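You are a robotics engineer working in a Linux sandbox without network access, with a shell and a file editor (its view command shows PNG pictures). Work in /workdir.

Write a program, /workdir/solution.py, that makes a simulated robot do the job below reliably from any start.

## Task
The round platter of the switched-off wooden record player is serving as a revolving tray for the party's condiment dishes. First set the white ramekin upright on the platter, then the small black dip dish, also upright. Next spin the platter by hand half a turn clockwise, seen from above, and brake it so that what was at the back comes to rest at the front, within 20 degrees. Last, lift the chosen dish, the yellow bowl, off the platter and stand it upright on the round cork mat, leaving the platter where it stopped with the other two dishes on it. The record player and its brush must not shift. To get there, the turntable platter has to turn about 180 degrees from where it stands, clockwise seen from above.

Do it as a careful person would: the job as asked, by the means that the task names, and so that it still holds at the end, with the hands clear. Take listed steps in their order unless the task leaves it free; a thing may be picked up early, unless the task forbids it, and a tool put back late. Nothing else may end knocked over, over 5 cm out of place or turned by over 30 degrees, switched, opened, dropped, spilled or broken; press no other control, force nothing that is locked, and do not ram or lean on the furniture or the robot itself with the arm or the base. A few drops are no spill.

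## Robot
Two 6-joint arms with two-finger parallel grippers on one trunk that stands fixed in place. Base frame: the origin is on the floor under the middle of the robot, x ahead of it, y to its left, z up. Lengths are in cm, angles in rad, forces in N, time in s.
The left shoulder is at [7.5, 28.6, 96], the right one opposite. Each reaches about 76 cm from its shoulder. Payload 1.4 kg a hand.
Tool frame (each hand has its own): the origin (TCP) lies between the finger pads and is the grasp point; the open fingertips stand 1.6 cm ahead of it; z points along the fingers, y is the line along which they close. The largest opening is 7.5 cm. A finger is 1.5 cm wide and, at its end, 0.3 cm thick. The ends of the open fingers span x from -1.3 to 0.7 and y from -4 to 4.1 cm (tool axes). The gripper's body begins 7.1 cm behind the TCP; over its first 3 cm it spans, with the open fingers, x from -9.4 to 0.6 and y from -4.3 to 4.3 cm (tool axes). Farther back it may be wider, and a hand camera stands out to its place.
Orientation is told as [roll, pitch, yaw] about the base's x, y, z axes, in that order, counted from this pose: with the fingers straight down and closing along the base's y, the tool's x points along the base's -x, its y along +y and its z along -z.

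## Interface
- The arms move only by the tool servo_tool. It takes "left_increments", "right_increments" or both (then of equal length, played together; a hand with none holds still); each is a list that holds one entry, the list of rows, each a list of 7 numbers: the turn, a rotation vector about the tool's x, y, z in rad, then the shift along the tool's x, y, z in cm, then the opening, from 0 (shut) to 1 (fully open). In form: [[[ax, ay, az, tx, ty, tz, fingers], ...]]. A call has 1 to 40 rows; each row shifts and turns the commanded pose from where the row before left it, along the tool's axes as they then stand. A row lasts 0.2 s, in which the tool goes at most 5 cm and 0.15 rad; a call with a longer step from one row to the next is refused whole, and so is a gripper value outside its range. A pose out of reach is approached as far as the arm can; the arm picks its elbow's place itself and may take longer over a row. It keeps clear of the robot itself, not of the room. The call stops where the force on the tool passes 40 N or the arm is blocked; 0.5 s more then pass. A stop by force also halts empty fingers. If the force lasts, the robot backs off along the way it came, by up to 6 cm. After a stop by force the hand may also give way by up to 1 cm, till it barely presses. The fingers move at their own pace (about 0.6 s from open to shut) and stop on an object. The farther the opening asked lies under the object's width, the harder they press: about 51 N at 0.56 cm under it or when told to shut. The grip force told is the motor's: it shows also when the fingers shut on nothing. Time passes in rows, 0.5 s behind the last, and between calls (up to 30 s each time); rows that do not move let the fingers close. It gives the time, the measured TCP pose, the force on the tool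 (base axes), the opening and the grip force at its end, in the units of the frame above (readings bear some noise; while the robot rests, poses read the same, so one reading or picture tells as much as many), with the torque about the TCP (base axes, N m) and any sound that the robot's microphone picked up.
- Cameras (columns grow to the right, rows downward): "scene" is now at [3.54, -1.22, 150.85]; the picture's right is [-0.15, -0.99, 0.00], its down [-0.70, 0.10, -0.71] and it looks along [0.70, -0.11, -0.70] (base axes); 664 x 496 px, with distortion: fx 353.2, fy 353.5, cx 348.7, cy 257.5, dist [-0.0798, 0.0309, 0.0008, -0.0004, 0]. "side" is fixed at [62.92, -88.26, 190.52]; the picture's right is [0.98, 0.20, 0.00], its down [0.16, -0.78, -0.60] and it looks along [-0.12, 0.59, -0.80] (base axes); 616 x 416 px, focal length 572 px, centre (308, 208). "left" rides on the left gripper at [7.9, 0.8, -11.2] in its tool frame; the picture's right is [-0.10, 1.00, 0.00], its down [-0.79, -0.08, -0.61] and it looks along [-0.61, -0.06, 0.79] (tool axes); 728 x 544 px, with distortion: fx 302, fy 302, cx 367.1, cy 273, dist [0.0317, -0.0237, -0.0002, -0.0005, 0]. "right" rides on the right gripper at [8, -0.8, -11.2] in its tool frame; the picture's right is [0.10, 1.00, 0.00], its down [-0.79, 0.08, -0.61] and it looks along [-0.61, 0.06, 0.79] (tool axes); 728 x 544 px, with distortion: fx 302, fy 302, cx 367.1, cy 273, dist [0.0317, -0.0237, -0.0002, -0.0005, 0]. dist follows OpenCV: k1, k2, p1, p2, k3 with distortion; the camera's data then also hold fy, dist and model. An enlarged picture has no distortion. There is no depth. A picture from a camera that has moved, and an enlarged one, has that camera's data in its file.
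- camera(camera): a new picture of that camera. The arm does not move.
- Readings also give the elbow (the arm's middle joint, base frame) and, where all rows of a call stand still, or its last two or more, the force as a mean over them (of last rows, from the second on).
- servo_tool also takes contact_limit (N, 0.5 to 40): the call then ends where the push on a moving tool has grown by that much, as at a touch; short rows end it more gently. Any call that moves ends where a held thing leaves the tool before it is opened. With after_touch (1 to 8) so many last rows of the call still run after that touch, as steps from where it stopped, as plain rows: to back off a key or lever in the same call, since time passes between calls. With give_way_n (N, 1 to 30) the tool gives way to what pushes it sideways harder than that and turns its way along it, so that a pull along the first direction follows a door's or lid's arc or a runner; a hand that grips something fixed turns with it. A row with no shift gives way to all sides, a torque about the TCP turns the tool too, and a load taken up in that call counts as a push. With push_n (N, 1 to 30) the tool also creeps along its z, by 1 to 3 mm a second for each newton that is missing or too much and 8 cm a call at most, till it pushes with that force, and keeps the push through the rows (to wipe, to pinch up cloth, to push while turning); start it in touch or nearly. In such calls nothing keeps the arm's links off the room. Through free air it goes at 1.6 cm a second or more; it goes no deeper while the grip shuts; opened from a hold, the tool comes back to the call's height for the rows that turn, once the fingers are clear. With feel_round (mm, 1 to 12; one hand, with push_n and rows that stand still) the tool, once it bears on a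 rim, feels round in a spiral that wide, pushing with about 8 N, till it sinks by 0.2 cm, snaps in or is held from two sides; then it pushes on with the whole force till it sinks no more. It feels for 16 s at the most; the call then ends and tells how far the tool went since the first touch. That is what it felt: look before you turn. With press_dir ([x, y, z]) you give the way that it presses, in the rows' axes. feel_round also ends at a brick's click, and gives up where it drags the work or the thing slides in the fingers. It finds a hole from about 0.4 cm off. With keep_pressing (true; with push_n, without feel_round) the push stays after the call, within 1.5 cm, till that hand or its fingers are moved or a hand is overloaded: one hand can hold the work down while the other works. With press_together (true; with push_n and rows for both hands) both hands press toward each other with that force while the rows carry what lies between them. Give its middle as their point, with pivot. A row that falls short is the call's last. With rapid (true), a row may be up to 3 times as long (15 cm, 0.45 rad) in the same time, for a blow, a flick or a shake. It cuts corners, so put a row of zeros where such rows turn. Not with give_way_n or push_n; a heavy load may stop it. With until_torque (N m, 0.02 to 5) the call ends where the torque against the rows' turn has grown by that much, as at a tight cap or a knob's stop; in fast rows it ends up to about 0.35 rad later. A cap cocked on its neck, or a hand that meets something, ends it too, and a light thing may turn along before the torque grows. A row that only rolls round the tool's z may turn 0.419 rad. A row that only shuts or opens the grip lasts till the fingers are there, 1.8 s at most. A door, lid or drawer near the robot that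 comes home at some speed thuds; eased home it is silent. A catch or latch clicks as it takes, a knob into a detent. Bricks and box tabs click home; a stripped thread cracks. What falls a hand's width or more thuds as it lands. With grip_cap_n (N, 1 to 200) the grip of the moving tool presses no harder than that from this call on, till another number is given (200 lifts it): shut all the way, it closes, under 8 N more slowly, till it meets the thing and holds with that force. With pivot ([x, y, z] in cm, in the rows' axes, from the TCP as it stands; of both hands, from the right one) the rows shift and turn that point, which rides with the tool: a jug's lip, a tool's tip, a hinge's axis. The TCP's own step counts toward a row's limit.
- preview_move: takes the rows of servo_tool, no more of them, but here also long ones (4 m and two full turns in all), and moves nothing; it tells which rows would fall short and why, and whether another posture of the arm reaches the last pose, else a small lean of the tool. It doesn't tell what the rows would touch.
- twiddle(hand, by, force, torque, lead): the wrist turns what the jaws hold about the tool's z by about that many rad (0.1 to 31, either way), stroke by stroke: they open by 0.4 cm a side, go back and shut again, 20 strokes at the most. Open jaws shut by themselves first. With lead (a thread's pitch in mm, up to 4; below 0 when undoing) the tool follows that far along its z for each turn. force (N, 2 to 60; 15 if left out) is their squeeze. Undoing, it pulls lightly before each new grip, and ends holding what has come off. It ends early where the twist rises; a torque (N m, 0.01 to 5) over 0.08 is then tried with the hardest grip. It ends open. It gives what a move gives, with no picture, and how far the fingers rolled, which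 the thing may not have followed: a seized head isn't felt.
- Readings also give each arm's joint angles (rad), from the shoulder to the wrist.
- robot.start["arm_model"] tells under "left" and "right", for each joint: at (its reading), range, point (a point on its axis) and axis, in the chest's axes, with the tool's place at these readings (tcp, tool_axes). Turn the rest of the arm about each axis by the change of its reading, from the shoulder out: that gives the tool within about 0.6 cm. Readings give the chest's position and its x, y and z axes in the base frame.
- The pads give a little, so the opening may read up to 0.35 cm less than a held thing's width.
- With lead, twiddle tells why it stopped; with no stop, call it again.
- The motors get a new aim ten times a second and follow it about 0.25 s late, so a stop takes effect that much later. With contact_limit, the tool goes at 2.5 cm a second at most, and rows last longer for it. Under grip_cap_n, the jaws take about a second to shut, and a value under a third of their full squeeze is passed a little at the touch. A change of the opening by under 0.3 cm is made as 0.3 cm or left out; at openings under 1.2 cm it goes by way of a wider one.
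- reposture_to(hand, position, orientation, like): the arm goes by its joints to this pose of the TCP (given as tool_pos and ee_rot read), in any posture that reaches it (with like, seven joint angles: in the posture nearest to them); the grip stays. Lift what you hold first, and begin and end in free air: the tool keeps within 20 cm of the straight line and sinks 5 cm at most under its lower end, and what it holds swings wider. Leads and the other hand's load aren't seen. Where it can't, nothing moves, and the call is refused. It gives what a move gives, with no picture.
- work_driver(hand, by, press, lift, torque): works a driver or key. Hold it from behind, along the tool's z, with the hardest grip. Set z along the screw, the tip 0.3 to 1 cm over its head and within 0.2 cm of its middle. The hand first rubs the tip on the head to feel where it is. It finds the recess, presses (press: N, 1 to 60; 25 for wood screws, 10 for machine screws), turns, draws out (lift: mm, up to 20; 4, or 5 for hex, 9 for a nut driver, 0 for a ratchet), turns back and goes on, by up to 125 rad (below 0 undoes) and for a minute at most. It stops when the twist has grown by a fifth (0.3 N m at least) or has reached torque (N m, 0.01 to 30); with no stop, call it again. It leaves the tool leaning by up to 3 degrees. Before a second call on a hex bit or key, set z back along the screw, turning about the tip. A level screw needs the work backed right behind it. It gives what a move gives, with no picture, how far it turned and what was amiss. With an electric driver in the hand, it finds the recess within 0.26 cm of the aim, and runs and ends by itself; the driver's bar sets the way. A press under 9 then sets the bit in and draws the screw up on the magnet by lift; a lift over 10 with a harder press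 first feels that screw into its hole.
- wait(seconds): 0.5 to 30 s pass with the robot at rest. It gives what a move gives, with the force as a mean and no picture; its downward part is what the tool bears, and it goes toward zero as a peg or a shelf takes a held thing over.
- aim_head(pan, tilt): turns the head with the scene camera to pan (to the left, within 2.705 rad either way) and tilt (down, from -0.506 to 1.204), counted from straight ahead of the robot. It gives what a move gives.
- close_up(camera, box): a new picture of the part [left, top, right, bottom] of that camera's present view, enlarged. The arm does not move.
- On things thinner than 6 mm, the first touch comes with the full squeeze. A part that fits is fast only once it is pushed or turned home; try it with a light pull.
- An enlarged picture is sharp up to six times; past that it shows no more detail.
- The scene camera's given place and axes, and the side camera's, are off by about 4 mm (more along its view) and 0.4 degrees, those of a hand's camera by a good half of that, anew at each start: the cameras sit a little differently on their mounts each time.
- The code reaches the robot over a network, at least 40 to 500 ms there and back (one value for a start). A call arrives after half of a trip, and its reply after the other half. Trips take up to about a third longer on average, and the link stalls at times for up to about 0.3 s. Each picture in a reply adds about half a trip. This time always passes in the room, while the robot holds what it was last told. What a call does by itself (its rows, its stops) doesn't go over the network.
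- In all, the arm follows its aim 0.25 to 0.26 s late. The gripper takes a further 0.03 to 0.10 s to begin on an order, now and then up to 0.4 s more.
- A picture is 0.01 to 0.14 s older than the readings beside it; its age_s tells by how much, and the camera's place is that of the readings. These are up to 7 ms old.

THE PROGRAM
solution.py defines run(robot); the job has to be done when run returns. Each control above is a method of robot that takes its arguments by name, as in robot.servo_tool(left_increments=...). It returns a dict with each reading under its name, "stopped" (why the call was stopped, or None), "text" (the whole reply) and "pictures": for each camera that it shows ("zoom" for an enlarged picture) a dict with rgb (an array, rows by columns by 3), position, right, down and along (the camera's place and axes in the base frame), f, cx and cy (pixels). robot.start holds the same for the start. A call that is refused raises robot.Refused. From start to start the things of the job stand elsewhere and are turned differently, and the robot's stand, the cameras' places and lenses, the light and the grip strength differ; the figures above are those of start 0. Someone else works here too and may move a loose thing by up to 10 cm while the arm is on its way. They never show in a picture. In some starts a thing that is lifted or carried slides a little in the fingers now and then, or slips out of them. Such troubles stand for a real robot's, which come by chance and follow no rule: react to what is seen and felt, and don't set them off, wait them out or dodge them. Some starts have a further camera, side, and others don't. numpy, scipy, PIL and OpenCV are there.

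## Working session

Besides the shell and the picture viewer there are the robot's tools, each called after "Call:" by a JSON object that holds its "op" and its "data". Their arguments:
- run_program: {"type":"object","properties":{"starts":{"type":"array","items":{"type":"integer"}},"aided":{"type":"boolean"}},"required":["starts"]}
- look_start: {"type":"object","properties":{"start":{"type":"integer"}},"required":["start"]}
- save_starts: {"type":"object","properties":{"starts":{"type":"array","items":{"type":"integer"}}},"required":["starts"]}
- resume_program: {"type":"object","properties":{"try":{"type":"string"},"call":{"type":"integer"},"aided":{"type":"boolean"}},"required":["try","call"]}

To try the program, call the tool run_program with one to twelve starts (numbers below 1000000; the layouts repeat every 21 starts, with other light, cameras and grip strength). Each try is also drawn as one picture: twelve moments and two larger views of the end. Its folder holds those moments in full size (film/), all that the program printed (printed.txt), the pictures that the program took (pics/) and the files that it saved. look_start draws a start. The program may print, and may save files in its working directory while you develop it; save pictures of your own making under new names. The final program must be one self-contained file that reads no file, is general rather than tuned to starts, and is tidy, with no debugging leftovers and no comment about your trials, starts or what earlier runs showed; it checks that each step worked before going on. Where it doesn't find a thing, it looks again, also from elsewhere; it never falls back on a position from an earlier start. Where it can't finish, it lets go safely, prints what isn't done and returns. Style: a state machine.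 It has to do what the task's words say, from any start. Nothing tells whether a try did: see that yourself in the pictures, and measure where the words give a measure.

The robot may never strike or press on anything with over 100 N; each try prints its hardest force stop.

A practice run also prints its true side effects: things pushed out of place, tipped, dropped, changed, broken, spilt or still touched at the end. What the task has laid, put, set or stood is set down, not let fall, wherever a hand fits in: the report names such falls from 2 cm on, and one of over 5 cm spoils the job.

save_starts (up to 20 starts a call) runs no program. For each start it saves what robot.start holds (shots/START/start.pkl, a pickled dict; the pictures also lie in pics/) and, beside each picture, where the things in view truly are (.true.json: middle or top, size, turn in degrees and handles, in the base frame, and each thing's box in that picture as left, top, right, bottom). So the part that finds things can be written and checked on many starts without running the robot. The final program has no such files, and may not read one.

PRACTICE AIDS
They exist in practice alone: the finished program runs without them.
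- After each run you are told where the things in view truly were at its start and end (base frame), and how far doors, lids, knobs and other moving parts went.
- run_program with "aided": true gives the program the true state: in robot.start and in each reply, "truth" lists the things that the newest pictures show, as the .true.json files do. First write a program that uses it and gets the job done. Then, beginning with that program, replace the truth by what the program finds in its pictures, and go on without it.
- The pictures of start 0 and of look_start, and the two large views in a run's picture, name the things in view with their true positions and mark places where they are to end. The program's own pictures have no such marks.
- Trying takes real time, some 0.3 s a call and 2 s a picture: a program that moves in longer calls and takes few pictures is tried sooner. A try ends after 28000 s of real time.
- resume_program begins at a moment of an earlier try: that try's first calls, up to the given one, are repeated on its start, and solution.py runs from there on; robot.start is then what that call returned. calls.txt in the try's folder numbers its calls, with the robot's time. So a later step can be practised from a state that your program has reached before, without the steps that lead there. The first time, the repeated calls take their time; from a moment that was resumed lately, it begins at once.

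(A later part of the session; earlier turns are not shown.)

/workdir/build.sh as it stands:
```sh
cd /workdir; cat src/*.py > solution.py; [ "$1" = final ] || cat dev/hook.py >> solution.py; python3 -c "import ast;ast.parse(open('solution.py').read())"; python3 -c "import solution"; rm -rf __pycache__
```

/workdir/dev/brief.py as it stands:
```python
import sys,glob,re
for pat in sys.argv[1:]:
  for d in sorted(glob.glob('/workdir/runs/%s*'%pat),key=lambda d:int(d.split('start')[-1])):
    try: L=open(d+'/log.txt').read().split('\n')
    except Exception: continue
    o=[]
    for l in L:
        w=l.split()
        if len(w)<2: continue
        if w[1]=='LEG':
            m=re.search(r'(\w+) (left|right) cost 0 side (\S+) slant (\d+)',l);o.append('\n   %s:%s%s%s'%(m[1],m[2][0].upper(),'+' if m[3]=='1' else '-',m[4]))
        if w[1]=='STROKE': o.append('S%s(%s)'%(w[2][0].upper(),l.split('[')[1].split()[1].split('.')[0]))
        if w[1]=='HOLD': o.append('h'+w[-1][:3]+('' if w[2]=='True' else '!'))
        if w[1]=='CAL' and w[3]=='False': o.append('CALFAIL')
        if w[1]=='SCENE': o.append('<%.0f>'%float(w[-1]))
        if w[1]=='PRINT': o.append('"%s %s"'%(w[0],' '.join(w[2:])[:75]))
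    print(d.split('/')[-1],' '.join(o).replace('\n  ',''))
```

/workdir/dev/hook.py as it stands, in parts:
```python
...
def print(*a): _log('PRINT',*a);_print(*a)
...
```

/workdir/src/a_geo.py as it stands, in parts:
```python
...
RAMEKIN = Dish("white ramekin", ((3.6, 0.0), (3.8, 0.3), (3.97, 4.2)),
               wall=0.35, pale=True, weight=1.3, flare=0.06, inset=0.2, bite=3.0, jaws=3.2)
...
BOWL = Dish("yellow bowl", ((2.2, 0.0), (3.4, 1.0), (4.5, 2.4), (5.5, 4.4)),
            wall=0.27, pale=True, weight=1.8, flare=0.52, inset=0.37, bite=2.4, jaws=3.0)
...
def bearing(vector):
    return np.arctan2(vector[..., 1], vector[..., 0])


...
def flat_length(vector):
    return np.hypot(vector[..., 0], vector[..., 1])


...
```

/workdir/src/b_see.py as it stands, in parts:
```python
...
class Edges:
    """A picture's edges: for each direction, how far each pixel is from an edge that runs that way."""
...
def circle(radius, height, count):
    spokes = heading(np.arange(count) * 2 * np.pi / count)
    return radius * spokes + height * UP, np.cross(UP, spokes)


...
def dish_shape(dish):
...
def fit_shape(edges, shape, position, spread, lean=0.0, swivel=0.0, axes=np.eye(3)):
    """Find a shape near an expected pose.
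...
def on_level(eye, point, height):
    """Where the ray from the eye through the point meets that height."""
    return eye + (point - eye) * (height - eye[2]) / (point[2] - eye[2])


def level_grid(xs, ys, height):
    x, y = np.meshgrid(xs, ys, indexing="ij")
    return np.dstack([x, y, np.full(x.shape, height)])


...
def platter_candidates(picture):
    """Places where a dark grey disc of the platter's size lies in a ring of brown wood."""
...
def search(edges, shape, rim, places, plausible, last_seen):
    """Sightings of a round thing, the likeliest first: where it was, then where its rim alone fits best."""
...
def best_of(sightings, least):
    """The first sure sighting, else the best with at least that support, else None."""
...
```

```bash
cd /workdir && sh build.sh final; cmp solution.py /tmp/final_026.py; python3 dev/brief.py 028; awk '/LEG yellow/{p=1} p' runs/028_start1010/log.txt | head -32 | cut -c1-200
```

```text
028_start1010 <0>  ramekin:L-40 h3.1 h3.0 h2.8 <-0>  dish:R-53 h1.2 h1.2 h1.5 <-0> SL(-179) <-176>  bowl:R-53 h2.1 "228.6 HOIST: stopped in row 8 (right hand): the held thing left the tool; the com" <-175>  bowl:R-53 h1.7 h1.7 h1.8 <-176> "301.4 Done; the platter has turned 176 degrees."
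 193.9 LEG yellow bowl right cost 0 side -1 slant 53 take 278 put 248 [ 71.35 -25.04  75.82]
 193.9 -> APPROACH
 204.8        r rows 31 [ 53.77  14.39  92.68] Fz 2.3 open 3.02 0.0  err [-0.3   0.31 -0.22] 0.5
 204.8    fit#153 calibrate<approach sup 0.89 d [ 0.34 -0.08 -0.3 ] rot [-1.06 -0.55  0.07]
 204.8    CAL right True shift [-0.97 -0.26  2.34] twist [ 3.84 -1.71  0.9 ]
 215.6        r rows 8 [ 55.75  14.72  88.97] Fz 0.1 open 3.02 0.1  err [-0.25 -0.02 -0.23] 0.6
 215.6    fit#154 calibrate<approach sup 0.79 d [ 0.23 -0.17  0.24] rot [ 0.1   0.51 -0.04]
 215.6    CAL right True shift [-1.19 -0.08  2.1 ] twist [ 3.74 -2.22  0.92]
 215.6 -> GRASP
 219.2        r rows 10 [ 55.89  16.44  86.01] Fz 0.0 open 3.02 0.1  err [ 0.12 -0.13  0.02] 0.1
 220.6        r rows 2 [ 55.95  16.65  86.3 ] Fz 1.0 open 0.55 58.1 
 220.6 -> LIFT
 222.1        r rows 4 [ 56.26  16.75  86.78] Fz -3.7 open 0.55 58.2  bear 2.61 rose 0.48 load 2.19
 223.3        r rows 2 [ 56.42  16.89  87.52] Fz -4.0 open 0.55 58.2  bear 2.67 rose 0.74 load 2.03
 224.9        r rows 4 [ 55.92  16.59  89.11] Fz -2.5 open 0.55 57.3  err [ 0.15  0.02  0.32] 0.9
 224.9    fit#155 best_of<held_well<hold_is_safe sup 0.84 d [-0.42 -0.07  0.12] rot [-0.2  -0.27  0.02]
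 224.9    HOLD True bite 2.19
 224.9 -> HOIST
 228.6        r rows 8 [ 56.14  16.92  96.19] Fz 0.3 open 0.0 43.1 ['stopped in row 8 (right hand): the held thing left the tool; the commanded pose is now the measured one']
 228.6 PRINT HOIST: stopped in row 8 (right hand): the held thing left the tool; the commanded pose is now the measured one
 229.6        r rows 1 [ 56.14  16.92  96.17] Fz 0.7 open 0.0 42.8 
 231.1        r rows 4 [ 56.48  17.21  98.05] Fz 0.4 open 0.0 43.1  bear 0.79 rose 1.88 load -0.79
 232.7        r rows 4 [ 56.31  16.99  98.11] Fz -0.4 open 0.0 42.7  err [-0.17 -0.22 -0.94] 1.2
 232.7 -> WITHDRAW
 240.2        r rows 33 [ 25.24 -46.15  99.04] Fz 1.9 open 0.0 42.5  err [ 0.13 -0.05  0.04] 0.3
 240.2 -> SURVEY
 240.2 SCENE [ 62.72  18.85  82.42] yaw -0.0 mat [ 71.34 -25.05  75.82] bowl [ 56.94  17.9   82.42] 0; ramekin [ 68.19  13.56  82.42] 0; dish [ 69.31  24.04  82.42] 0; angle -175.2
 240.2 -> CHOOSE
 240.2 LEG yellow bowl right cost 0 side -1 slant 53 take 278 put 248 [ 71.34 -25.05  75.82]
 240.2 -> APPROACH
 250.4        r rows 30 [ 56.16  11.12  93.06] Fz 1.7 open 2.99 0.0  err [ 0.04  0.09  0.16] 0.2
 250.4    fit#182 calibrate<approach sup 0.96 d [-0.03  0.18 -0.48] rot [ 0.91  0.59 -0.07]
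```

Call:
{"op": "run_program", "data": {"starts": [1012,1013,1014,1015,1016,1017,1018,1019,1020,1027,1028,1035]}}

```text
start 1012: the program ran to its end; ended at 295 s after 139 calls; force stops 0; side effects: none; picture: runs/029_start1012/film.png
truly, at the start (base frame, cm): ramekin middle [57.0, -17.0, 76.1], turned 90.0 degrees; turntable mat top [68.0, 14.5, 81.8], turned 90.0 degrees; dip dish middle [58.7, -34.4, 75.2], turned -146.0 degrees; turntable platter middle [68.0, 14.5, 81.0], turned to -0.0 degrees (shut 0.0, open 360.0); olive bowl middle [75.5, 12.0, 84.0], turned 90.0 degrees; cork record rest middle [76.7, -23.8, 74.6], turned 94.0 degrees; record brush middle [56.7, 36.8, 76.1], turned -171.0 degrees; record player middle [68.0, 10.0, 78.4], turned -90.0 degrees; record speed dial middle [55.5, -6.5, 80.9], turned to 0.0 degrees (shut 0.0, open 120.0)
truly, at the end (base frame, cm): ramekin middle [73.0, 13.4, 83.9], turned -74.0 degrees; turntable mat top [68.0, 14.5, 81.8], turned -86.0 degrees; dip dish middle [72.9, 21.9, 83.0], turned 39.0 degrees; turntable platter middle [68.0, 14.5, 81.0], turned to 175.9 degrees (shut 0.0, open 360.0); olive bowl middle [76.9, -23.8, 77.4], turned -119.0 degrees; cork record rest middle [76.7, -23.8, 74.6], turned 94.0 degrees; record brush middle [56.7, 36.8, 76.1], turned -171.0 degrees; record player middle [68.0, 10.0, 78.4], turned -90.0 degrees
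truly, parts that move: turntable platter turns from 0 (shut) to 360 (open) degrees: -0 at the start, -0 to 176.9 on the way, 175.9 at the end; record speed dial turns from 0 (shut) to 120 (open) degrees: 0 at the start, 0 to 0 on the way, 0 at the end; cue lever turns from 0 (shut) to 60 (open) degrees: 59.9 at the start, 59.1 to 59.9 on the way, 59.1 at the end; tone arm turns from 0 (shut) to 28 (open) degrees: 0 at the start, 0 to 0 on the way, 0 at the end; arm lift slides from 0 (shut) to 8 (open) mm: 8 at the start, 7.9 to 8 on the way, 7.9 at the end; sideboard top drawer slides from 0 (shut) to 288 (open) mm: 0 at the start, 0 to 0 on the way, 0 at the end; sideboard third drawer slides from 0 (shut) to 288 (open) mm: 0 at the start, 0 to 0 on the way, 0 at the end; diffuser key slides from 0 (shut) to 3 (open) mm: -0 at the start, -0 to -0 on the way, -0 at the end
Something has been moved.
Done; the platter has turned 175 degrees.

start 1013: the program ran to its end; ended at 356 s after 161 calls; force stops 0; side effects: none; picture: runs/029_start1013/film.png
truly, at the start (base frame, cm): ramekin middle [52.0, -7.0, 76.1], turned 90.0 degrees; turntable mat top [63.0, 24.5, 81.8], turned 90.0 degrees; dip dish middle [50.8, -17.9, 75.2], turned 150.0 degrees; turntable platter middle [63.0, 24.5, 81.0], turned to -0.0 degrees (shut 0.0, open 360.0); olive bowl middle [70.5, 22.0, 84.0], turned 90.0 degrees; cork record rest middle [72.0, -17.9, 74.6], turned -123.0 degrees; record brush middle [61.1, 48.8, 76.1], turned -144.0 degrees; record player middle [63.0, 20.0, 78.4], turned -90.0 degrees; record speed dial middle [50.5, 3.5, 80.9], turned to 0.0 degrees (shut 0.0, open 120.0); cue lever middle [67.3, 0.5, 83.9], turned to 59.9 degrees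 (shut 0.0, open 60.0); tone arm middle [69.3, 4.5, 84.5], turned to 0.0 degrees (shut 0.0, open 28.0)
truly, at the end (base frame, cm): ramekin middle [65.7, 17.5, 83.9], turned -55.0 degrees; turntable mat top [63.0, 24.5, 81.8], turned -94.0 degrees; dip dish middle [70.6, 27.8, 83.0], turned 25.0 degrees; turntable platter middle [63.0, 24.5, 81.0], turned to 184.1 degrees (shut 0.0, open 360.0); olive bowl middle [71.8, -18.0, 77.4], turned -143.0 degrees; cork record rest middle [72.0, -17.9, 74.6], turned -123.0 degrees; record brush middle [61.1, 48.8, 76.1], turned -144.0 degrees; record player middle [63.0, 20.0, 78.4], turned -90.0 degrees; diffuser key middle [62.3, -57.0, 76.4], slid to -0.0 (shut 0.0, open 0.3)
truly, parts that move: turntable platter turns from 0 (shut) to 360 (open) degrees: -0 at the start, -0 to 184.1 on the way, 184.1 at the end; record speed dial turns from 0 (shut) to 120 (open) degrees: 0 at the start, 0 to 0 on the way, 0 at the end; cue lever turns from 0 (shut) to 60 (open) degrees: 59.9 at the start, 59.2 to 59.9 on the way, 59.2 at the end; tone arm turns from 0 (shut) to 28 (open) degrees: 0 at the start, 0 to 0 on the way, 0 at the end; diffuser key slides from 0 (shut) to 3 (open) mm: -0 at the start, -0 to -0 on the way, -0 at the end; arm lift slides from 0 (shut) to 8 (open) mm: 8 at the start, 7.9 to 8 on the way, 7.9 at the end; sideboard top drawer slides from 0 (shut) to 288 (open) mm: 0 at the start, 0 to 0 on the way, 0 at the end; sideboard third drawer slides from 0 (shut) to 288 (open) mm: 0 at the start, 0 to 0 on the way, 0 at the end
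Something has been moved.
Done; the platter has turned 183 degrees.

start 1014: the program ran to its end; ended at 305 s after 146 calls; force stops 0; side effects: none; picture: runs/029_start1014/film.png
truly, at the start (base frame, cm): ramekin middle [55.4, -17.6, 76.1], turned 76.0 degrees; turntable mat top [68.0, 14.5, 81.8], turned 90.0 degrees; dip dish middle [55.2, -34.5, 75.2], turned 150.0 degrees; turntable platter middle [68.0, 14.5, 81.0], turned to -0.0 degrees (shut 0.0, open 360.0); olive bowl middle [75.5, 12.0, 84.0], turned 90.0 degrees; cork record rest middle [75.8, -27.2, 74.6], turned -19.0 degrees; record brush middle [56.7, 37.4, 76.1], turned -176.0 degrees; record player middle [68.0, 10.0, 78.4], turned -90.0 degrees; record speed dial middle [55.5, -6.5, 80.9], turned to 0.0 degrees (shut 0.0, open 120.0); cue lever middle [72.3, -9.5, 83.9], turned to 59.9 degrees (shut 0.0, open 60.0)
truly, at the end (base frame, cm): ramekin middle [74.7, 10.4, 83.9], turned -90.0 degrees; turntable mat top [68.0, 14.5, 81.8], turned -89.0 degrees; dip dish middle [75.2, 20.1, 83.0], turned -18.0 degrees; turntable platter middle [68.0, 14.5, 81.0], turned to 179.4 degrees (shut 0.0, open 360.0); olive bowl middle [75.8, -27.2, 77.4], turned -127.0 degrees; cork record rest middle [75.8, -27.2, 74.6], turned -19.0 degrees; record brush middle [56.7, 37.4, 76.1], turned -176.0 degrees; record player middle [68.0, 10.0, 78.4], turned -90.0 degrees
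truly, parts that move: turntable platter turns from 0 (shut) to 360 (open) degrees: -0 at the start, -0 to 181.1 on the way, 179.4 at the end; record speed dial turns from 0 (shut) to 120 (open) degrees: 0 at the start, 0 to 0 on the way, 0 at the end; cue lever turns from 0 (shut) to 60 (open) degrees: 59.9 at the start, 59.3 to 59.9 on the way, 59.3 at the end; tone arm turns from 0 (shut) to 28 (open) degrees: 0 at the start, 0 to 0 on the way, 0 at the end; arm lift slides from 0 (shut) to 8 (open) mm: 8 at the start, 7.9 to 8 on the way, 7.9 at the end; sideboard top drawer slides from 0 (shut) to 288 (open) mm: 0 at the start, 0 to 0 on the way, 0 at the end; sideboard third drawer slides from 0 (shut) to 288 (open) mm: 0 at the start, 0 to 0 on the way, 0 at the end; diffuser key slides from 0 (shut) to 3 (open) mm: -0 at the start, -0 to -0 on the way, -0 at the end
The black dip dish has slid in the fingers; it is set down and taken anew.
Done; the platter has turned 179 degrees.

start 1015: the program ran to its end; ended at 247 s after 107 calls; force stops 0; side effects: none; picture: runs/029_start1015/film.png
truly, at the start (base frame, cm): ramekin middle [52.0, -12.0, 76.1], turned 90.0 degrees; turntable mat top [63.0, 19.5, 81.8], turned 90.0 degrees; dip dish middle [50.6, -23.6, 75.2], turned -99.0 degrees; turntable platter middle [63.0, 19.5, 81.0], turned to -0.0 degrees (shut 0.0, open 360.0); olive bowl middle [70.5, 17.0, 84.0], turned 90.0 degrees; cork record rest middle [70.0, -18.0, 74.6], turned 90.0 degrees; record brush middle [50.4, 43.4, 76.1], turned -29.0 degrees; record player middle [63.0, 15.0, 78.4], turned -90.0 degrees; record speed dial middle [50.5, -1.5, 80.9], turned to 0.0 degrees (shut 0.0, open 120.0); cue lever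 middle [67.3, -4.5, 83.9], turned to 59.9 degrees (shut 0.0, open 60.0); tone arm middle [69.3, -0.5, 84.5], turned to 0.0 degrees (shut 0.0, open 28.0); diffuser key middle [62.3, -62.0, 76.4], slid to -0.0 (shut 0.0, open 0.3)
truly, at the end (base frame, cm): ramekin middle [67.9, 13.3, 83.9], turned -68.0 degrees; turntable mat top [63.0, 19.5, 81.8], turned -92.0 degrees; dip dish middle [69.9, 24.2, 83.0], turned 94.0 degrees; turntable platter middle [63.0, 19.5, 81.0], turned to 182.5 degrees (shut 0.0, open 360.0); olive bowl middle [70.0, -18.3, 77.4], turned -119.0 degrees; cork record rest middle [70.0, -18.0, 74.6], turned 90.0 degrees; record brush middle [50.4, 43.4, 76.1], turned -29.0 degrees; record player middle [63.0, 15.0, 78.4], turned -90.0 degrees
truly, parts that move: turntable platter turns from 0 (shut) to 360 (open) degrees: -0 at the start, -0.1 to 182.5 on the way, 182.5 at the end; record speed dial turns from 0 (shut) to 120 (open) degrees: 0 at the start, 0 to 0 on the way, 0 at the end; cue lever turns from 0 (shut) to 60 (open) degrees: 59.9 at the start, 59.4 to 59.9 on the way, 59.4 at the end; tone arm turns from 0 (shut) to 28 (open) degrees: 0 at the start, 0 to 0 on the way, 0 at the end; diffuser key slides from 0 (shut) to 3 (open) mm: -0 at the start, -0 to -0 on the way, -0 at the end; arm lift slides from 0 (shut) to 8 (open) mm: 8 at the start, 7.9 to 8 on the way, 7.9 at the end; sideboard top drawer slides from 0 (shut) to 288 (open) mm: 0 at the start, 0 to 0 on the way, 0 at the end; sideboard third drawer slides from 0 (shut) to 288 (open) mm: 0 at the start, 0 to 0 on the way, 0 at the end
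Done; the platter has turned 182 degrees.

start 1016: the program ran to its end; ended at 260 s after 123 calls; force stops 0; side effects: none; picture: runs/029_start1016/film.png
truly, at the start (base frame, cm): ramekin middle [49.6, -27.3, 76.1], turned -148.0 degrees; turntable mat top [63.0, 14.5, 81.8], turned 90.0 degrees; dip dish middle [56.7, -40.5, 75.2], turned -79.0 degrees; turntable platter middle [63.0, 14.5, 81.0], turned to -0.0 degrees (shut 0.0, open 360.0); olive bowl middle [70.5, 12.0, 84.0], turned 90.0 degrees; cork record rest middle [70.0, -23.0, 74.6], turned 90.0 degrees; record brush middle [58.1, 38.7, 76.1], turned -37.0 degrees; record player middle [63.0, 10.0, 78.4], turned -90.0 degrees; record speed dial middle [50.5, -6.5, 80.9], turned to 0.0 degrees (shut 0.0, open 120.0)
truly, at the end (base frame, cm): ramekin middle [71.1, 13.0, 83.9], turned 51.0 degrees; turntable mat top [63.0, 14.5, 81.8], turned -88.0 degrees; dip dish middle [66.5, 22.0, 83.0], turned 106.0 degrees; turntable platter middle [63.0, 14.5, 81.0], turned to 177.6 degrees (shut 0.0, open 360.0); olive bowl middle [69.9, -22.9, 77.4], turned -104.0 degrees; cork record rest middle [70.0, -23.0, 74.6], turned 90.0 degrees; record brush middle [58.1, 38.7, 76.1], turned -37.0 degrees; record player middle [63.0, 10.0, 78.4], turned -90.0 degrees
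truly, parts that move: turntable platter turns from 0 (shut) to 360 (open) degrees: -0 at the start, -1.2 to 178 on the way, 177.6 at the end; record speed dial turns from 0 (shut) to 120 (open) degrees: 0 at the start, 0 to 0 on the way, 0 at the end; sideboard top drawer slides from 0 (shut) to 288 (open) mm: 0 at the start, 0 to 0 on the way, 0 at the end; cue lever turns from 0 (shut) to 60 (open) degrees: 59.9 at the start, 59.2 to 59.9 on the way, 59.2 at the end; tone arm turns from 0 (shut) to 28 (open) degrees: 0 at the start, 0 to 0 on the way, 0 at the end; arm lift slides from 0 (shut) to 8 (open) mm: 8 at the start, 7.9 to 8 on the way, 7.9 at the end; diffuser key slides from 0 (shut) to 3 (open) mm: -0 at the start, -0 to -0 on the way, -0 at the end; sideboard third drawer slides from 0 (shut) to 288 (open) mm: 0 at the start, 0 to 0 on the way, 0 at the end
Done; the platter has turned 177 degrees.

start 1017: the program ran to its end; ended at 243 s after 108 calls; force stops 0; side effects: none; picture: runs/029_start1017/film.png
truly, at the start (base frame, cm): ramekin middle [50.7, -13.2, 76.1], turned -175.0 degrees; turntable mat top [63.0, 19.5, 81.8], turned 90.0 degrees; dip dish middle [49.7, -26.1, 75.2], turned 115.0 degrees; turntable platter middle [63.0, 19.5, 81.0], turned to -0.0 degrees (shut 0.0, open 360.0); olive bowl middle [70.5, 17.0, 84.0], turned 90.0 degrees; cork record rest middle [71.6, -23.4, 74.6], turned -32.0 degrees; record brush middle [57.4, 43.8, 76.1], turned 20.0 degrees; record player middle [63.0, 15.0, 78.4], turned -90.0 degrees; record speed dial middle [50.5, -1.5, 80.9], turned to 0.0 degrees (shut 0.0, open 120.0); cue lever middle [67.3, -4.5, 83.9], turned to 59.9 degrees (shut 0.0, open 60.0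); tone arm middle [69.3, -0.5, 84.5], turned to 0.0 degrees (shut 0.0, open 28.0)
truly, at the end (base frame, cm): ramekin middle [68.7, 14.3, 83.9], turned 53.0 degrees; turntable mat top [63.0, 19.5, 81.8], turned -87.0 degrees; dip dish middle [70.2, 25.0, 83.0], turned -39.0 degrees; turntable platter middle [63.0, 19.5, 81.0], turned to 177.1 degrees (shut 0.0, open 360.0); olive bowl middle [71.3, -23.5, 77.4], turned -110.0 degrees; cork record rest middle [71.6, -23.4, 74.6], turned -32.0 degrees; record brush middle [57.4, 43.8, 76.1], turned 20.0 degrees; record player middle [63.0, 15.0, 78.4], turned -90.0 degrees
truly, parts that move: turntable platter turns from 0 (shut) to 360 (open) degrees: -0 at the start, -1 to 178.1 on the way, 177.1 at the end; record speed dial turns from 0 (shut) to 120 (open) degrees: 0 at the start, 0 to 0 on the way, 0 at the end; cue lever turns from 0 (shut) to 60 (open) degrees: 59.9 at the start, 59.4 to 59.9 on the way, 59.4 at the end; tone arm turns from 0 (shut) to 28 (open) degrees: 0 at the start, 0 to 0 on the way, 0 at the end; arm lift slides from 0 (shut) to 8 (open) mm: 8 at the start, 7.9 to 8 on the way, 7.9 at the end; sideboard top drawer slides from 0 (shut) to 288 (open) mm: 0 at the start, 0 to 0 on the way, 0 at the end; sideboard third drawer slides from 0 (shut) to 288 (open) mm: 0 at the start, 0 to 0 on the way, 0 at the end; record cupboard door turns from 0 (shut) to 100 (open) degrees: 0 at the start, 0 to 0 on the way, 0 at the end
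Done; the platter has turned 176 degrees.

start 1018: the program ran to its end; ended at 230 s after 109 calls; force stops 0; side effects: none; picture: runs/029_start1018/film.png
truly, at the start (base frame, cm): ramekin middle [52.0, -12.0, 76.1], turned 90.0 degrees; turntable mat top [63.0, 19.5, 81.8], turned 90.0 degrees; dip dish middle [52.2, -25.2, 75.2], turned -46.0 degrees; turntable platter middle [63.0, 19.5, 81.0], turned to -0.0 degrees (shut 0.0, open 360.0); olive bowl middle [70.5, 17.0, 84.0], turned 90.0 degrees; cork record rest middle [70.6, -28.0, 74.6], turned 100.0 degrees; record brush middle [63.9, 43.3, 76.1], turned 179.0 degrees; record player middle [63.0, 15.0, 78.4], turned -90.0 degrees; record speed dial middle [50.5, -1.5, 80.9], turned to 0.0 degrees (shut 0.0, open 120.0); cue lever middle [67.3, -4.5, 83.9], turned to 59.9 degrees (shut 0.0, open 60.0); tone arm middle [69.3, -0.5, 84.5], turned to 0.0 degrees (shut 0.0, open 28.0)
truly, at the end (base frame, cm): ramekin middle [67.9, 13.4, 83.9], turned -65.0 degrees; turntable mat top [63.0, 19.5, 81.8], turned -95.0 degrees; dip dish middle [70.0, 24.3, 83.0], turned 136.0 degrees; turntable platter middle [63.0, 19.5, 81.0], turned to 185.0 degrees (shut 0.0, open 360.0); olive bowl middle [70.5, -28.0, 77.4], turned -134.0 degrees; cork record rest middle [70.6, -28.0, 74.6], turned 100.0 degrees; record brush middle [63.9, 43.3, 76.1], turned 179.0 degrees; record player middle [63.0, 15.0, 78.4], turned -90.0 degrees; diffuser key middle [62.3, -62.0, 76.4], slid to -0.0 (shut 0.0, open 0.3)
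truly, parts that move: turntable platter turns from 0 (shut) to 360 (open) degrees: -0 at the start, -0 to 185.4 on the way, 185 at the end; record speed dial turns from 0 (shut) to 120 (open) degrees: 0 at the start, 0 to 0 on the way, 0 at the end; cue lever turns from 0 (shut) to 60 (open) degrees: 59.9 at the start, 59.4 to 59.9 on the way, 59.4 at the end; tone arm turns from 0 (shut) to 28 (open) degrees: 0 at the start, 0 to 0 on the way, 0 at the end; arm lift slides from 0 (shut) to 8 (open) mm: 8 at the start, 7.9 to 8 on the way, 7.9 at the end; sideboard top drawer slides from 0 (shut) to 288 (open) mm: 0 at the start, 0 to 0 on the way, 0 at the end; sideboard third drawer slides from 0 (shut) to 288 (open) mm: 0 at the start, 0 to 0 on the way, 0 at the end; diffuser key slides from 0 (shut) to 3 (open) mm: -0 at the start, -0 to -0 on the way, -0 at the end
Done; the platter has turned 184 degrees.

start 1019: the program ran to its end; ended at 345 s after 149 calls; force stops 0; side effects: none; picture: runs/029_start1019/film.png
truly, at the start (base frame, cm): ramekin middle [51.5, -8.7, 76.1], turned -10.0 degrees; turntable mat top [63.0, 24.5, 81.8], turned 90.0 degrees; dip dish middle [50.6, -25.8, 75.2], turned 77.0 degrees; turntable platter middle [63.0, 24.5, 81.0], turned to -0.0 degrees (shut 0.0, open 360.0); olive bowl middle [70.5, 22.0, 84.0], turned 90.0 degrees; cork record rest middle [70.2, -20.6, 74.6], turned -165.0 degrees; record brush middle [62.8, 48.4, 76.1], turned -137.0 degrees; record player middle [63.0, 20.0, 78.4], turned -90.0 degrees; record speed dial middle [50.5, 3.5, 80.9], turned to 0.0 degrees (shut 0.0, open 120.0); cue lever middle [67.3, 0.5, 83.9], turned to 59.9 degrees (shut 0.0, open 60.0);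 tone arm middle [69.3, 4.5, 84.5], turned to 0.0 degrees (shut 0.0, open 28.0)
truly, at the end (base frame, cm): ramekin middle [66.4, 17.2, 83.9], turned -157.0 degrees; turntable mat top [63.0, 24.5, 81.8], turned -94.0 degrees; dip dish middle [71.0, 28.3, 83.0], turned -91.0 degrees; turntable platter middle [63.0, 24.5, 81.0], turned to 184.4 degrees (shut 0.0, open 360.0); olive bowl middle [70.1, -20.6, 77.4], turned -148.0 degrees; cork record rest middle [70.2, -20.6, 74.6], turned -165.0 degrees; record brush middle [62.8, 48.4, 76.1], turned -137.0 degrees; record player middle [63.0, 20.0, 78.4], turned -90.0 degrees
truly, parts that move: turntable platter turns from 0 (shut) to 360 (open) degrees: -0 at the start, -0.3 to 184.4 on the way, 184.4 at the end; record speed dial turns from 0 (shut) to 120 (open) degrees: 0 at the start, 0 to 0 on the way, 0 at the end; cue lever turns from 0 (shut) to 60 (open) degrees: 59.9 at the start, 59.2 to 59.9 on the way, 59.2 at the end; tone arm turns from 0 (shut) to 28 (open) degrees: 0 at the start, 0 to 0 on the way, 0 at the end; arm lift slides from 0 (shut) to 8 (open) mm: 8 at the start, 7.9 to 8 on the way, 7.9 at the end; sideboard top drawer slides from 0 (shut) to 288 (open) mm: 0 at the start, 0 to 0 on the way, 0 at the end; sideboard third drawer slides from 0 (shut) to 288 (open) mm: 0 at the start, 0 to 0 on the way, 0 at the end; diffuser key slides from 0 (shut) to 3 (open) mm: -0 at the start, -0 to -0 on the way, -0 at the end
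Done; the platter has turned 184 degrees.

start 1020: the program ran to its end; ended at 309 s after 137 calls; force stops 0; side effects: none; picture: runs/029_start1020/film.png
truly, at the start (base frame, cm): ramekin middle [52.6, -18.0, 76.1], turned -108.0 degrees; turntable mat top [63.0, 14.5, 81.8], turned 90.0 degrees; dip dish middle [49.7, -31.4, 75.2], turned 39.0 degrees; turntable platter middle [63.0, 14.5, 81.0], turned to -0.0 degrees (shut 0.0, open 360.0); olive bowl middle [70.5, 12.0, 84.0], turned 90.0 degrees; cork record rest middle [72.0, -30.0, 74.6], turned -91.0 degrees; record brush middle [60.2, 38.3, 76.1], turned -2.0 degrees; record player middle [63.0, 10.0, 78.4], turned -90.0 degrees; record speed dial middle [50.5, -6.5, 80.9], turned to 0.0 degrees (shut 0.0, open 120.0)
truly, at the end (base frame, cm): ramekin middle [70.4, 12.1, 83.9], turned 73.0 degrees; turntable mat top [63.0, 14.5, 81.8], turned -92.0 degrees; dip dish middle [67.0, 21.8, 83.0], turned -148.0 degrees; turntable platter middle [63.0, 14.5, 81.0], turned to 182.0 degrees (shut 0.0, open 360.0); olive bowl middle [72.4, -29.8, 77.4], turned -123.0 degrees; cork record rest middle [72.0, -30.0, 74.6], turned -91.0 degrees; record brush middle [60.2, 38.3, 76.1], turned -2.0 degrees; record player middle [63.0, 10.0, 78.4], turned -90.0 degrees
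truly, parts that move: turntable platter turns from 0 (shut) to 360 (open) degrees: -0 at the start, -0 to 186 on the way, 182 at the end; record speed dial turns from 0 (shut) to 120 (open) degrees: 0 at the start, 0 to 0 on the way, 0 at the end; cue lever turns from 0 (shut) to 60 (open) degrees: 59.9 at the start, 59.1 to 59.9 on the way, 59.1 at the end; tone arm turns from 0 (shut) to 28 (open) degrees: 0 at the start, 0 to 0 on the way, 0 at the end; arm lift slides from 0 (shut) to 8 (open) mm: 8 at the start, 7.9 to 8 on the way, 7.9 at the end; sideboard top drawer slides from 0 (shut) to 288 (open) mm: 0 at the start, 0 to 0 on the way, 0 at the end; sideboard third drawer slides from 0 (shut) to 288 (open) mm: 0 at the start, 0 to 0 on the way, 0 at the end; diffuser key slides from 0 (shut) to 3 (open) mm: -0 at the start, -0 to -0 on the way, -0 at the end
Done; the platter has turned 182 degrees.

start 1027: the program ran to its end; ended at 333 s after 151 calls; force stops 0; side effects: none; picture: runs/029_start1027/film.png
truly, at the start (base frame, cm): ramekin middle [55.3, -12.6, 76.1], turned -169.0 degrees; turntable mat top [68.0, 19.5, 81.8], turned 90.0 degrees; dip dish middle [57.6, -34.6, 75.2], turned -68.0 degrees; turntable platter middle [68.0, 19.5, 81.0], turned to -0.0 degrees (shut 0.0, open 360.0); olive bowl middle [75.5, 17.0, 84.0], turned 90.0 degrees; cork record rest middle [75.8, -21.3, 74.6], turned 170.0 degrees; record brush middle [67.7, 45.5, 76.1], turned 3.0 degrees; record player middle [68.0, 15.0, 78.4], turned -90.0 degrees; record speed dial middle [55.5, -1.5, 80.9], turned to 0.0 degrees (shut 0.0, open 120.0)
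truly, at the end (base frame, cm): ramekin middle [71.3, 12.5, 83.9], turned 15.0 degrees; turntable mat top [68.0, 19.5, 81.8], turned -101.0 degrees; dip dish middle [76.5, 22.2, 83.0], turned 130.0 degrees; turntable platter middle [68.0, 19.5, 81.0], turned to 191.3 degrees (shut 0.0, open 360.0); olive bowl middle [75.3, -21.1, 77.4], turned -114.0 degrees; cork record rest middle [75.8, -21.3, 74.6], turned 170.0 degrees; record brush middle [67.7, 45.5, 76.1], turned 3.0 degrees; record player middle [68.0, 15.0, 78.4], turned -90.0 degrees
truly, parts that move: turntable platter turns from 0 (shut) to 360 (open) degrees: -0 at the start, -0 to 191.3 on the way, 191.3 at the end; record speed dial turns from 0 (shut) to 120 (open) degrees: 0 at the start, 0 to 0 on the way, 0 at the end; cue lever turns from 0 (shut) to 60 (open) degrees: 59.9 at the start, 59.2 to 59.9 on the way, 59.2 at the end; tone arm turns from 0 (shut) to 28 (open) degrees: 0 at the start, 0 to 0 on the way, 0 at the end; arm lift slides from 0 (shut) to 8 (open) mm: 8 at the start, 7.9 to 8 on the way, 7.9 at the end; sideboard top drawer slides from 0 (shut) to 288 (open) mm: 0 at the start, 0 to 0 on the way, 0 at the end; sideboard third drawer slides from 0 (shut) to 288 (open) mm: 0 at the start, 0 to 0 on the way, 0 at the end; record cupboard door turns from 0 (shut) to 100 (open) degrees: 0 at the start, 0 to 0 on the way, 0 at the end
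Done; the platter has turned 190 degrees.

start 1028: the program ran to its end; ended at 388 s after 170 calls; force stops 0; side effects: none; picture: runs/029_start1028/film.png
truly, at the start (base frame, cm): ramekin middle [54.5, -13.2, 76.1], turned 2.0 degrees; turntable mat top [68.0, 19.5, 81.8], turned 90.0 degrees; dip dish middle [55.2, -24.6, 75.2], turned -51.0 degrees; turntable platter middle [68.0, 19.5, 81.0], turned to -0.0 degrees (shut 0.0, open 360.0); olive bowl middle [75.5, 17.0, 84.0], turned 90.0 degrees; cork record rest middle [75.0, -25.0, 74.6], turned -175.0 degrees; record brush middle [60.7, 40.4, 76.1], turned -172.0 degrees; record player middle [68.0, 15.0, 78.4], turned -90.0 degrees; record speed dial middle [55.5, -1.5, 80.9], turned to 0.0 degrees (shut 0.0, open 120.0)
truly, at the end (base frame, cm): ramekin middle [72.8, 13.6, 83.9], turned -158.0 degrees; turntable mat top [68.0, 19.5, 81.8], turned -93.0 degrees; dip dish middle [75.9, 23.3, 83.0], turned 153.0 degrees; turntable platter middle [68.0, 19.5, 81.0], turned to 182.8 degrees (shut 0.0, open 360.0); olive bowl middle [74.7, -25.3, 77.4], turned -114.0 degrees; cork record rest middle [75.0, -25.0, 74.6], turned -175.0 degrees; record brush middle [60.7, 40.4, 76.1], turned -172.0 degrees; record player middle [68.0, 15.0, 78.4], turned -90.0 degrees
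truly, parts that move: turntable platter turns from 0 (shut) to 360 (open) degrees: -0 at the start, -0.9 to 186.1 on the way, 182.8 at the end; record speed dial turns from 0 (shut) to 120 (open) degrees: 0 at the start, 0 to 0 on the way, 0 at the end; cue lever turns from 0 (shut) to 60 (open) degrees: 59.9 at the start, 59 to 59.9 on the way, 59 at the end; tone arm turns from 0 (shut) to 28 (open) degrees: 0 at the start, 0 to 0 on the way, 0 at the end; arm lift slides from 0 (shut) to 8 (open) mm: 8 at the start, 7.9 to 8 on the way, 7.9 at the end; sideboard top drawer slides from 0 (shut) to 288 (open) mm: 0 at the start, 0 to 0 on the way, 0 at the end; sideboard third drawer slides from 0 (shut) to 288 (open) mm: 0 at the start, 0 to 0 on the way, 0 at the end; diffuser key slides from 0 (shut) to 3 (open) mm: -0 at the start, -0 to -0 on the way, -0 at the end
Something has been moved.
Done; the platter has turned 182 degrees.

start 1035: the program ran to its end; ended at 304 s after 139 calls; force stops 0; side effects: none; picture: runs/029_start1035/film.png
truly, at the start (base frame, cm): ramekin middle [55.4, -17.6, 76.1], turned 76.0 degrees; turntable mat top [68.0, 14.5, 81.8], turned 90.0 degrees; dip dish middle [55.2, -34.5, 75.2], turned 150.0 degrees; turntable platter middle [68.0, 14.5, 81.0], turned to -0.0 degrees (shut 0.0, open 360.0); olive bowl middle [75.5, 12.0, 84.0], turned 90.0 degrees; cork record rest middle [75.8, -27.2, 74.6], turned -19.0 degrees; record brush middle [56.7, 37.4, 76.1], turned -176.0 degrees; record player middle [68.0, 10.0, 78.4], turned -90.0 degrees; record speed dial middle [55.5, -6.5, 80.9], turned to 0.0 degrees (shut 0.0, open 120.0)
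truly, at the end (base frame, cm): ramekin middle [74.9, 9.1, 83.9], turned -98.0 degrees; turntable mat top [68.0, 14.5, 81.8], turned -90.0 degrees; dip dish middle [75.6, 18.7, 83.0], turned -4.0 degrees; turntable platter middle [68.0, 14.5, 81.0], turned to 180.1 degrees (shut 0.0, open 360.0); olive bowl middle [76.0, -27.1, 77.4], turned -138.0 degrees; cork record rest middle [75.8, -27.2, 74.6], turned -19.0 degrees; record brush middle [56.7, 37.4, 76.1], turned -176.0 degrees; record player middle [68.0, 10.0, 78.4], turned -90.0 degrees
truly, parts that move: turntable platter turns from 0 (shut) to 360 (open) degrees: -0 at the start, -0 to 182.3 on the way, 180.1 at the end; record speed dial turns from 0 (shut) to 120 (open) degrees: 0 at the start, 0 to 0 on the way, 0 at the end; cue lever turns from 0 (shut) to 60 (open) degrees: 59.9 at the start, 59.4 to 59.9 on the way, 59.4 at the end; tone arm turns from 0 (shut) to 28 (open) degrees: 0 at the start, 0 to 0 on the way, 0 at the end; arm lift slides from 0 (shut) to 8 (open) mm: 8 at the start, 7.9 to 8 on the way, 7.9 at the end; sideboard top drawer slides from 0 (shut) to 288 (open) mm: 0 at the start, 0 to 0 on the way, 0 at the end; sideboard third drawer slides from 0 (shut) to 288 (open) mm: 0 at the start, 0 to 0 on the way, 0 at the end; diffuser key slides from 0 (shut) to 3 (open) mm: -0 at the start, -0 to -0 on the way, -0 at the end
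Something has been moved.
Something has been moved.
Done; the platter has turned 180 degrees.
```

```bash
cd /workdir && cat runs/029_start1027/pics/009_zoom.json; echo; cat > dev/drift.py <<'EOF'
exec(open('/workdir/dev/lib.py').read())
from multiprocessing import Pool
def load(f):
    p=json.load(open(f[:-4]+'.json'));p={k:(np.array(v) if isinstance(v,list) else v) for k,v in p.items()};p['rgb']=cv2.imread(f)[...,::-1].copy();return p
def one(d):
    F=sorted(glob.glob(d+'/pics/*_zoom.png'))
    cand=platter_candidates(load(sorted(glob.glob(d+'/pics/*_scene.png'))[1]))[0]
    e=Edges(load(F[0]));eye=e.picture['position']
    P=max((fit_shape(e,platter_shape,on_level(eye,cand,cand[2]+r),1.5) for r in (-3.,0.,3.)),key=lambda s:s.support).position
    places=(P+level_grid(np.arange(-12,12,.35),np.arange(-12,12,.35),0.)).reshape(-1,3);places=places[flat_length(places-P)<11]
    out=[]
    for f in F[2::2][-9:]:
        e=Edges(load(f));r=[]
        for dish in (RAMEKIN,BOWL):
            g=search(e,dish_shape(dish),circle(dish.radius-.1,dish.height,40),places,lambda p:np.ones(len(p),bool),None)
            r.append(best_of((next(g) for _ in range(2)),.6))
        a='%4.0f'%np.degrees(-bearing(on_level(eye,r[0].position,P[2])-P)) if r[0] else '   ?'
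        out.append(f.split('/')[-1][:3]+':'+a+('B' if r[1] else ' '))
    return d.split('/')[-1].ljust(14)+' '.join(out)
if __name__=='__main__':
    for l in Pool(4).map(one,[d for a in sys.argv[1:] for d in sorted(glob.glob('/workdir/runs/%s*'%a))]): print(l)
EOF
OMP_NUM_THREADS=1 python3 dev/drift.py 026 027 029; ls runs/029_start1027/pics/*.png | xargs -n1 basename | sed 's/.png//' | tail -32| tr '\n' ' '
```

```text
{"position": [3.11, -0.68, 150.06], "right": [-0.0882, -0.9961, 0.0], "down": [-0.7681, 0.068, -0.6367], "along": [0.6342, -0.0561, -0.7712], "f": 1051.5, "cx": 36.0, "cy": 277.0, "age_s": 0.044}
026_start11   130: -34B 138: -34B 147:  79B 152:  79B 166:  81  177:  81  182:  81  197:  81  208:  81 
026_start12   069:-158  081:-158B 090:-160  100: -56B 108: -57B 117:  21B 121:   ?B 138:  21  149:  21 
026_start13   082:-121B 091:   ?  102:  56B 106:  56B 123:  56  134:  56  139:  56  155:  56  166:  56 
026_start14   049:-123B 054:-122B 071:-123  083:-122B 093:   ?  103:  58B 108:   ?B 124:  57  135:  58 
026_start15   067:-167B 079:-166B 088:   ?  097:-100B 105:   ?  113:  10B 119:   ?B 135:  11  146:  11 
026_start16   043:-134B 048:-134B 065:-134  077:-134B 086:   ?  097:  46B 102:   ?B 119:  47  131:  46 
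026_start17   068:-163  080:-163B 090:   ?B 100: -54B 108: -54B 118:  14B 122:   ?B 138:  14  150:  14 
026_start18   098:  18B 106:  18B 114:  76B 119:  76B 135:  76  146:  76  151:  76  167:  76  180:  76 
026_start19   143:-143B 152:   ?  161:  31B 166:  31B 181:  32  193:  33  198:  32  213:  32  226:  32 
026_start20   104:  -7B 112:  -7B 122:  53B 126:  53B 141:  55  153:  55  158:  55  173:  55  185:  55 
027_start1000 098:   0B 106:   0B 116:  56B 120:  56B 135:  57  147:  57  151:  57  167:  57  178:  57 
027_start1001 043:-125B 048:-125B 065:-125B 077:-124B 085:   ?  097:  56B 102:   ?B 118:  56  130:  56 
027_start1002 069:-167  080:-166B 089:   ?  098:-112B 106:   ?  116:  10B 120:   ?B 138:   9  149:   9 
027_start1003 045:-131B 050:-131B 068:-131  080:-131B 088:   ?  099:  47B 104:   ?B 119:  46  132:  46 
027_start1004 089:-162B 099:-128B 108:   ?  118: -40B 126: -40B 135:  16B 140:   ?B 156:  16  167:  16 
027_start1005 115:  91B 120:  91B 136:  91  148:  91  152:  91  161:  91  166:  91  181:  91  194:  91 
027_start1006 125: -56B 133:   ?B 141:  53B 146:  53B 161:  53  173:  53  177:  53  192:  53  203:  53 
027_start1007 103: -36B 111:   ?B 121:  74B 125:  74B 140:  74  151:  73  156:  73  171:  73  182:  73 
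027_start1008 092:-164B 103:-163B 111:   ?  121: -75B 129:   ?B 138:  11B 143:   ?B 159:  14  171:  14 
027_start1009 078: -92B 088:   ?  098:  91B 102:  91B 118:  92  130:  92  134:  92  150:  92  161:  92 
027_start1010 043:-126B 049:-126B 067:-126  079:-126B 087:   ?  099:  54B 104:   ?B 123:  48  134:  48 
027_start1011 053:-132B 058:-132B 075:-132  086:-132B 094:   ?  105:  47B 110:   ?B 126:  46  138:  46 
029_start1012 088:-159B 097:-159B 105:   ?B 115: -94B 124:   ?  133:  13B 138:   ?B 155:  12  167:  12 
029_start1013 120:  68B 124:  67B 140:  68  152:  68  156:  67  160:  68  164:  68  180:  68  193:  68 
029_start1014 093:-146B 104:-146B 115:   ?B 125: -66B 133:   ?B 142:  32B 148:   ?B 163:  31  177:  31 
029_start1015 045:-130B 050:-130B 068:-130  080:-130B 088:   ?  100:  51B 105:   ?B 121:  52  133:  51 
029_start1016 066:-168B 078:-168B 086:   ?  096:-111B 106:   ?  116:  11B 120:   ?B 137:  10  149:  10 
029_start1017 045:-134B 050:-134B 068:-134  080:-134B 088:   ?  099:  42B 104:   ?B 121:  41  133:  41 
029_start1018 044:-133B 050:-133B 067:-133  079:-133B 089:   ?  100:  51B 105:   ?B 121:  51  133:  51 
029_start1019 101:  -1B 109:  -1B 119:  63B 123:  63B 138:  64  150:  65  154:  64  170:  64  181:  64 
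029_start1020 089:   ?B 099: -28B 107: -29B 117:  22B 126:   ?B 136:  17B 140:   ?B 156:  18  167:  18 
029_start1027 100:  -0B 108:  -0B 118:  58B 122:  58B 138:  64  150:  64  154:  64  170:  64  182:  64 
029_start1028 123:  54B 131:   ?  140:  48B 145:  49B 161:  50  173:  50  178:  50  193:  50  204:  50 
029_start1035 110: -27B 120:  39B 124:   ?B 129:  40B 134:   ?B 138:  40B 142:   ?B 158:  37  170:  37 
083_left 089_zoom 090_zoom 099_zoom 100_zoom 102_left 107_zoom 108_zoom 117_zoom 118_zoom 120_left 121_zoom 122_zoom 125_left 131_left 134_left 136_left 137_zoom 138_zoom 149_zoom 150_zoom 152_right 153_zoom 154_zoom 157_right 163_right 165_right 168_right 169_zoom 170_zoom 181_zoom 182_zoom 
```

```bash
cd /workdir && python3 - <<'EOF'
import cv2,glob,numpy as np
ims=[]
for d in sorted(glob.glob('runs/027_*')+glob.glob('runs/029_*')):
    for f in sorted(glob.glob(d+'/pics/*_zoom.png'))[-2:][::-1]:
        im=cv2.resize(cv2.imread(f),(190,140),interpolation=cv2.INTER_AREA);cv2.putText(im,d[-4:],(3,12),0,.4,(0,255,255),1);ims.append(im)
cv2.imwrite('/tmp/s.png',np.vstack([np.hstack(ims[i:i+8]) for i in range(0,len(ims),8)]))
EOF
cmp solution.py /tmp/final_026.py && echo same; grep -n "^import\|^from\|open(\|truth\|pickle" solution.py; tail -5 solution.py
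```

```text
same
6:from contextlib import suppress
7:from dataclasses import dataclass, field, replace
8:from enum import Enum, auto
9:from itertools import product
11:import cv2
12:import numpy as np
13:from scipy.spatial.transform import Rotation
        return State.DONE


def run(robot):
    Job(robot).run()
```

View /tmp/s.png

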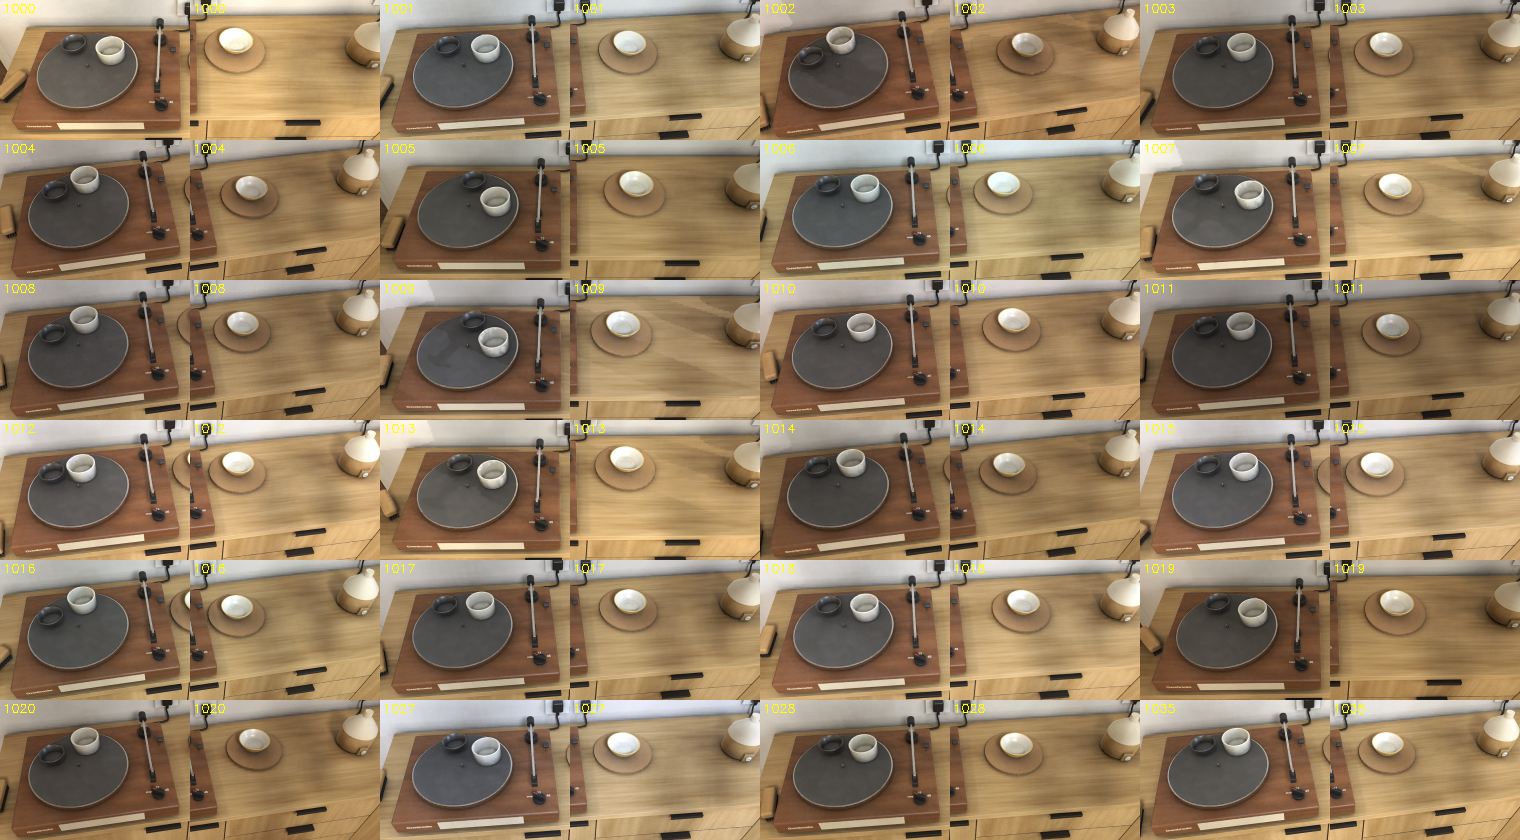

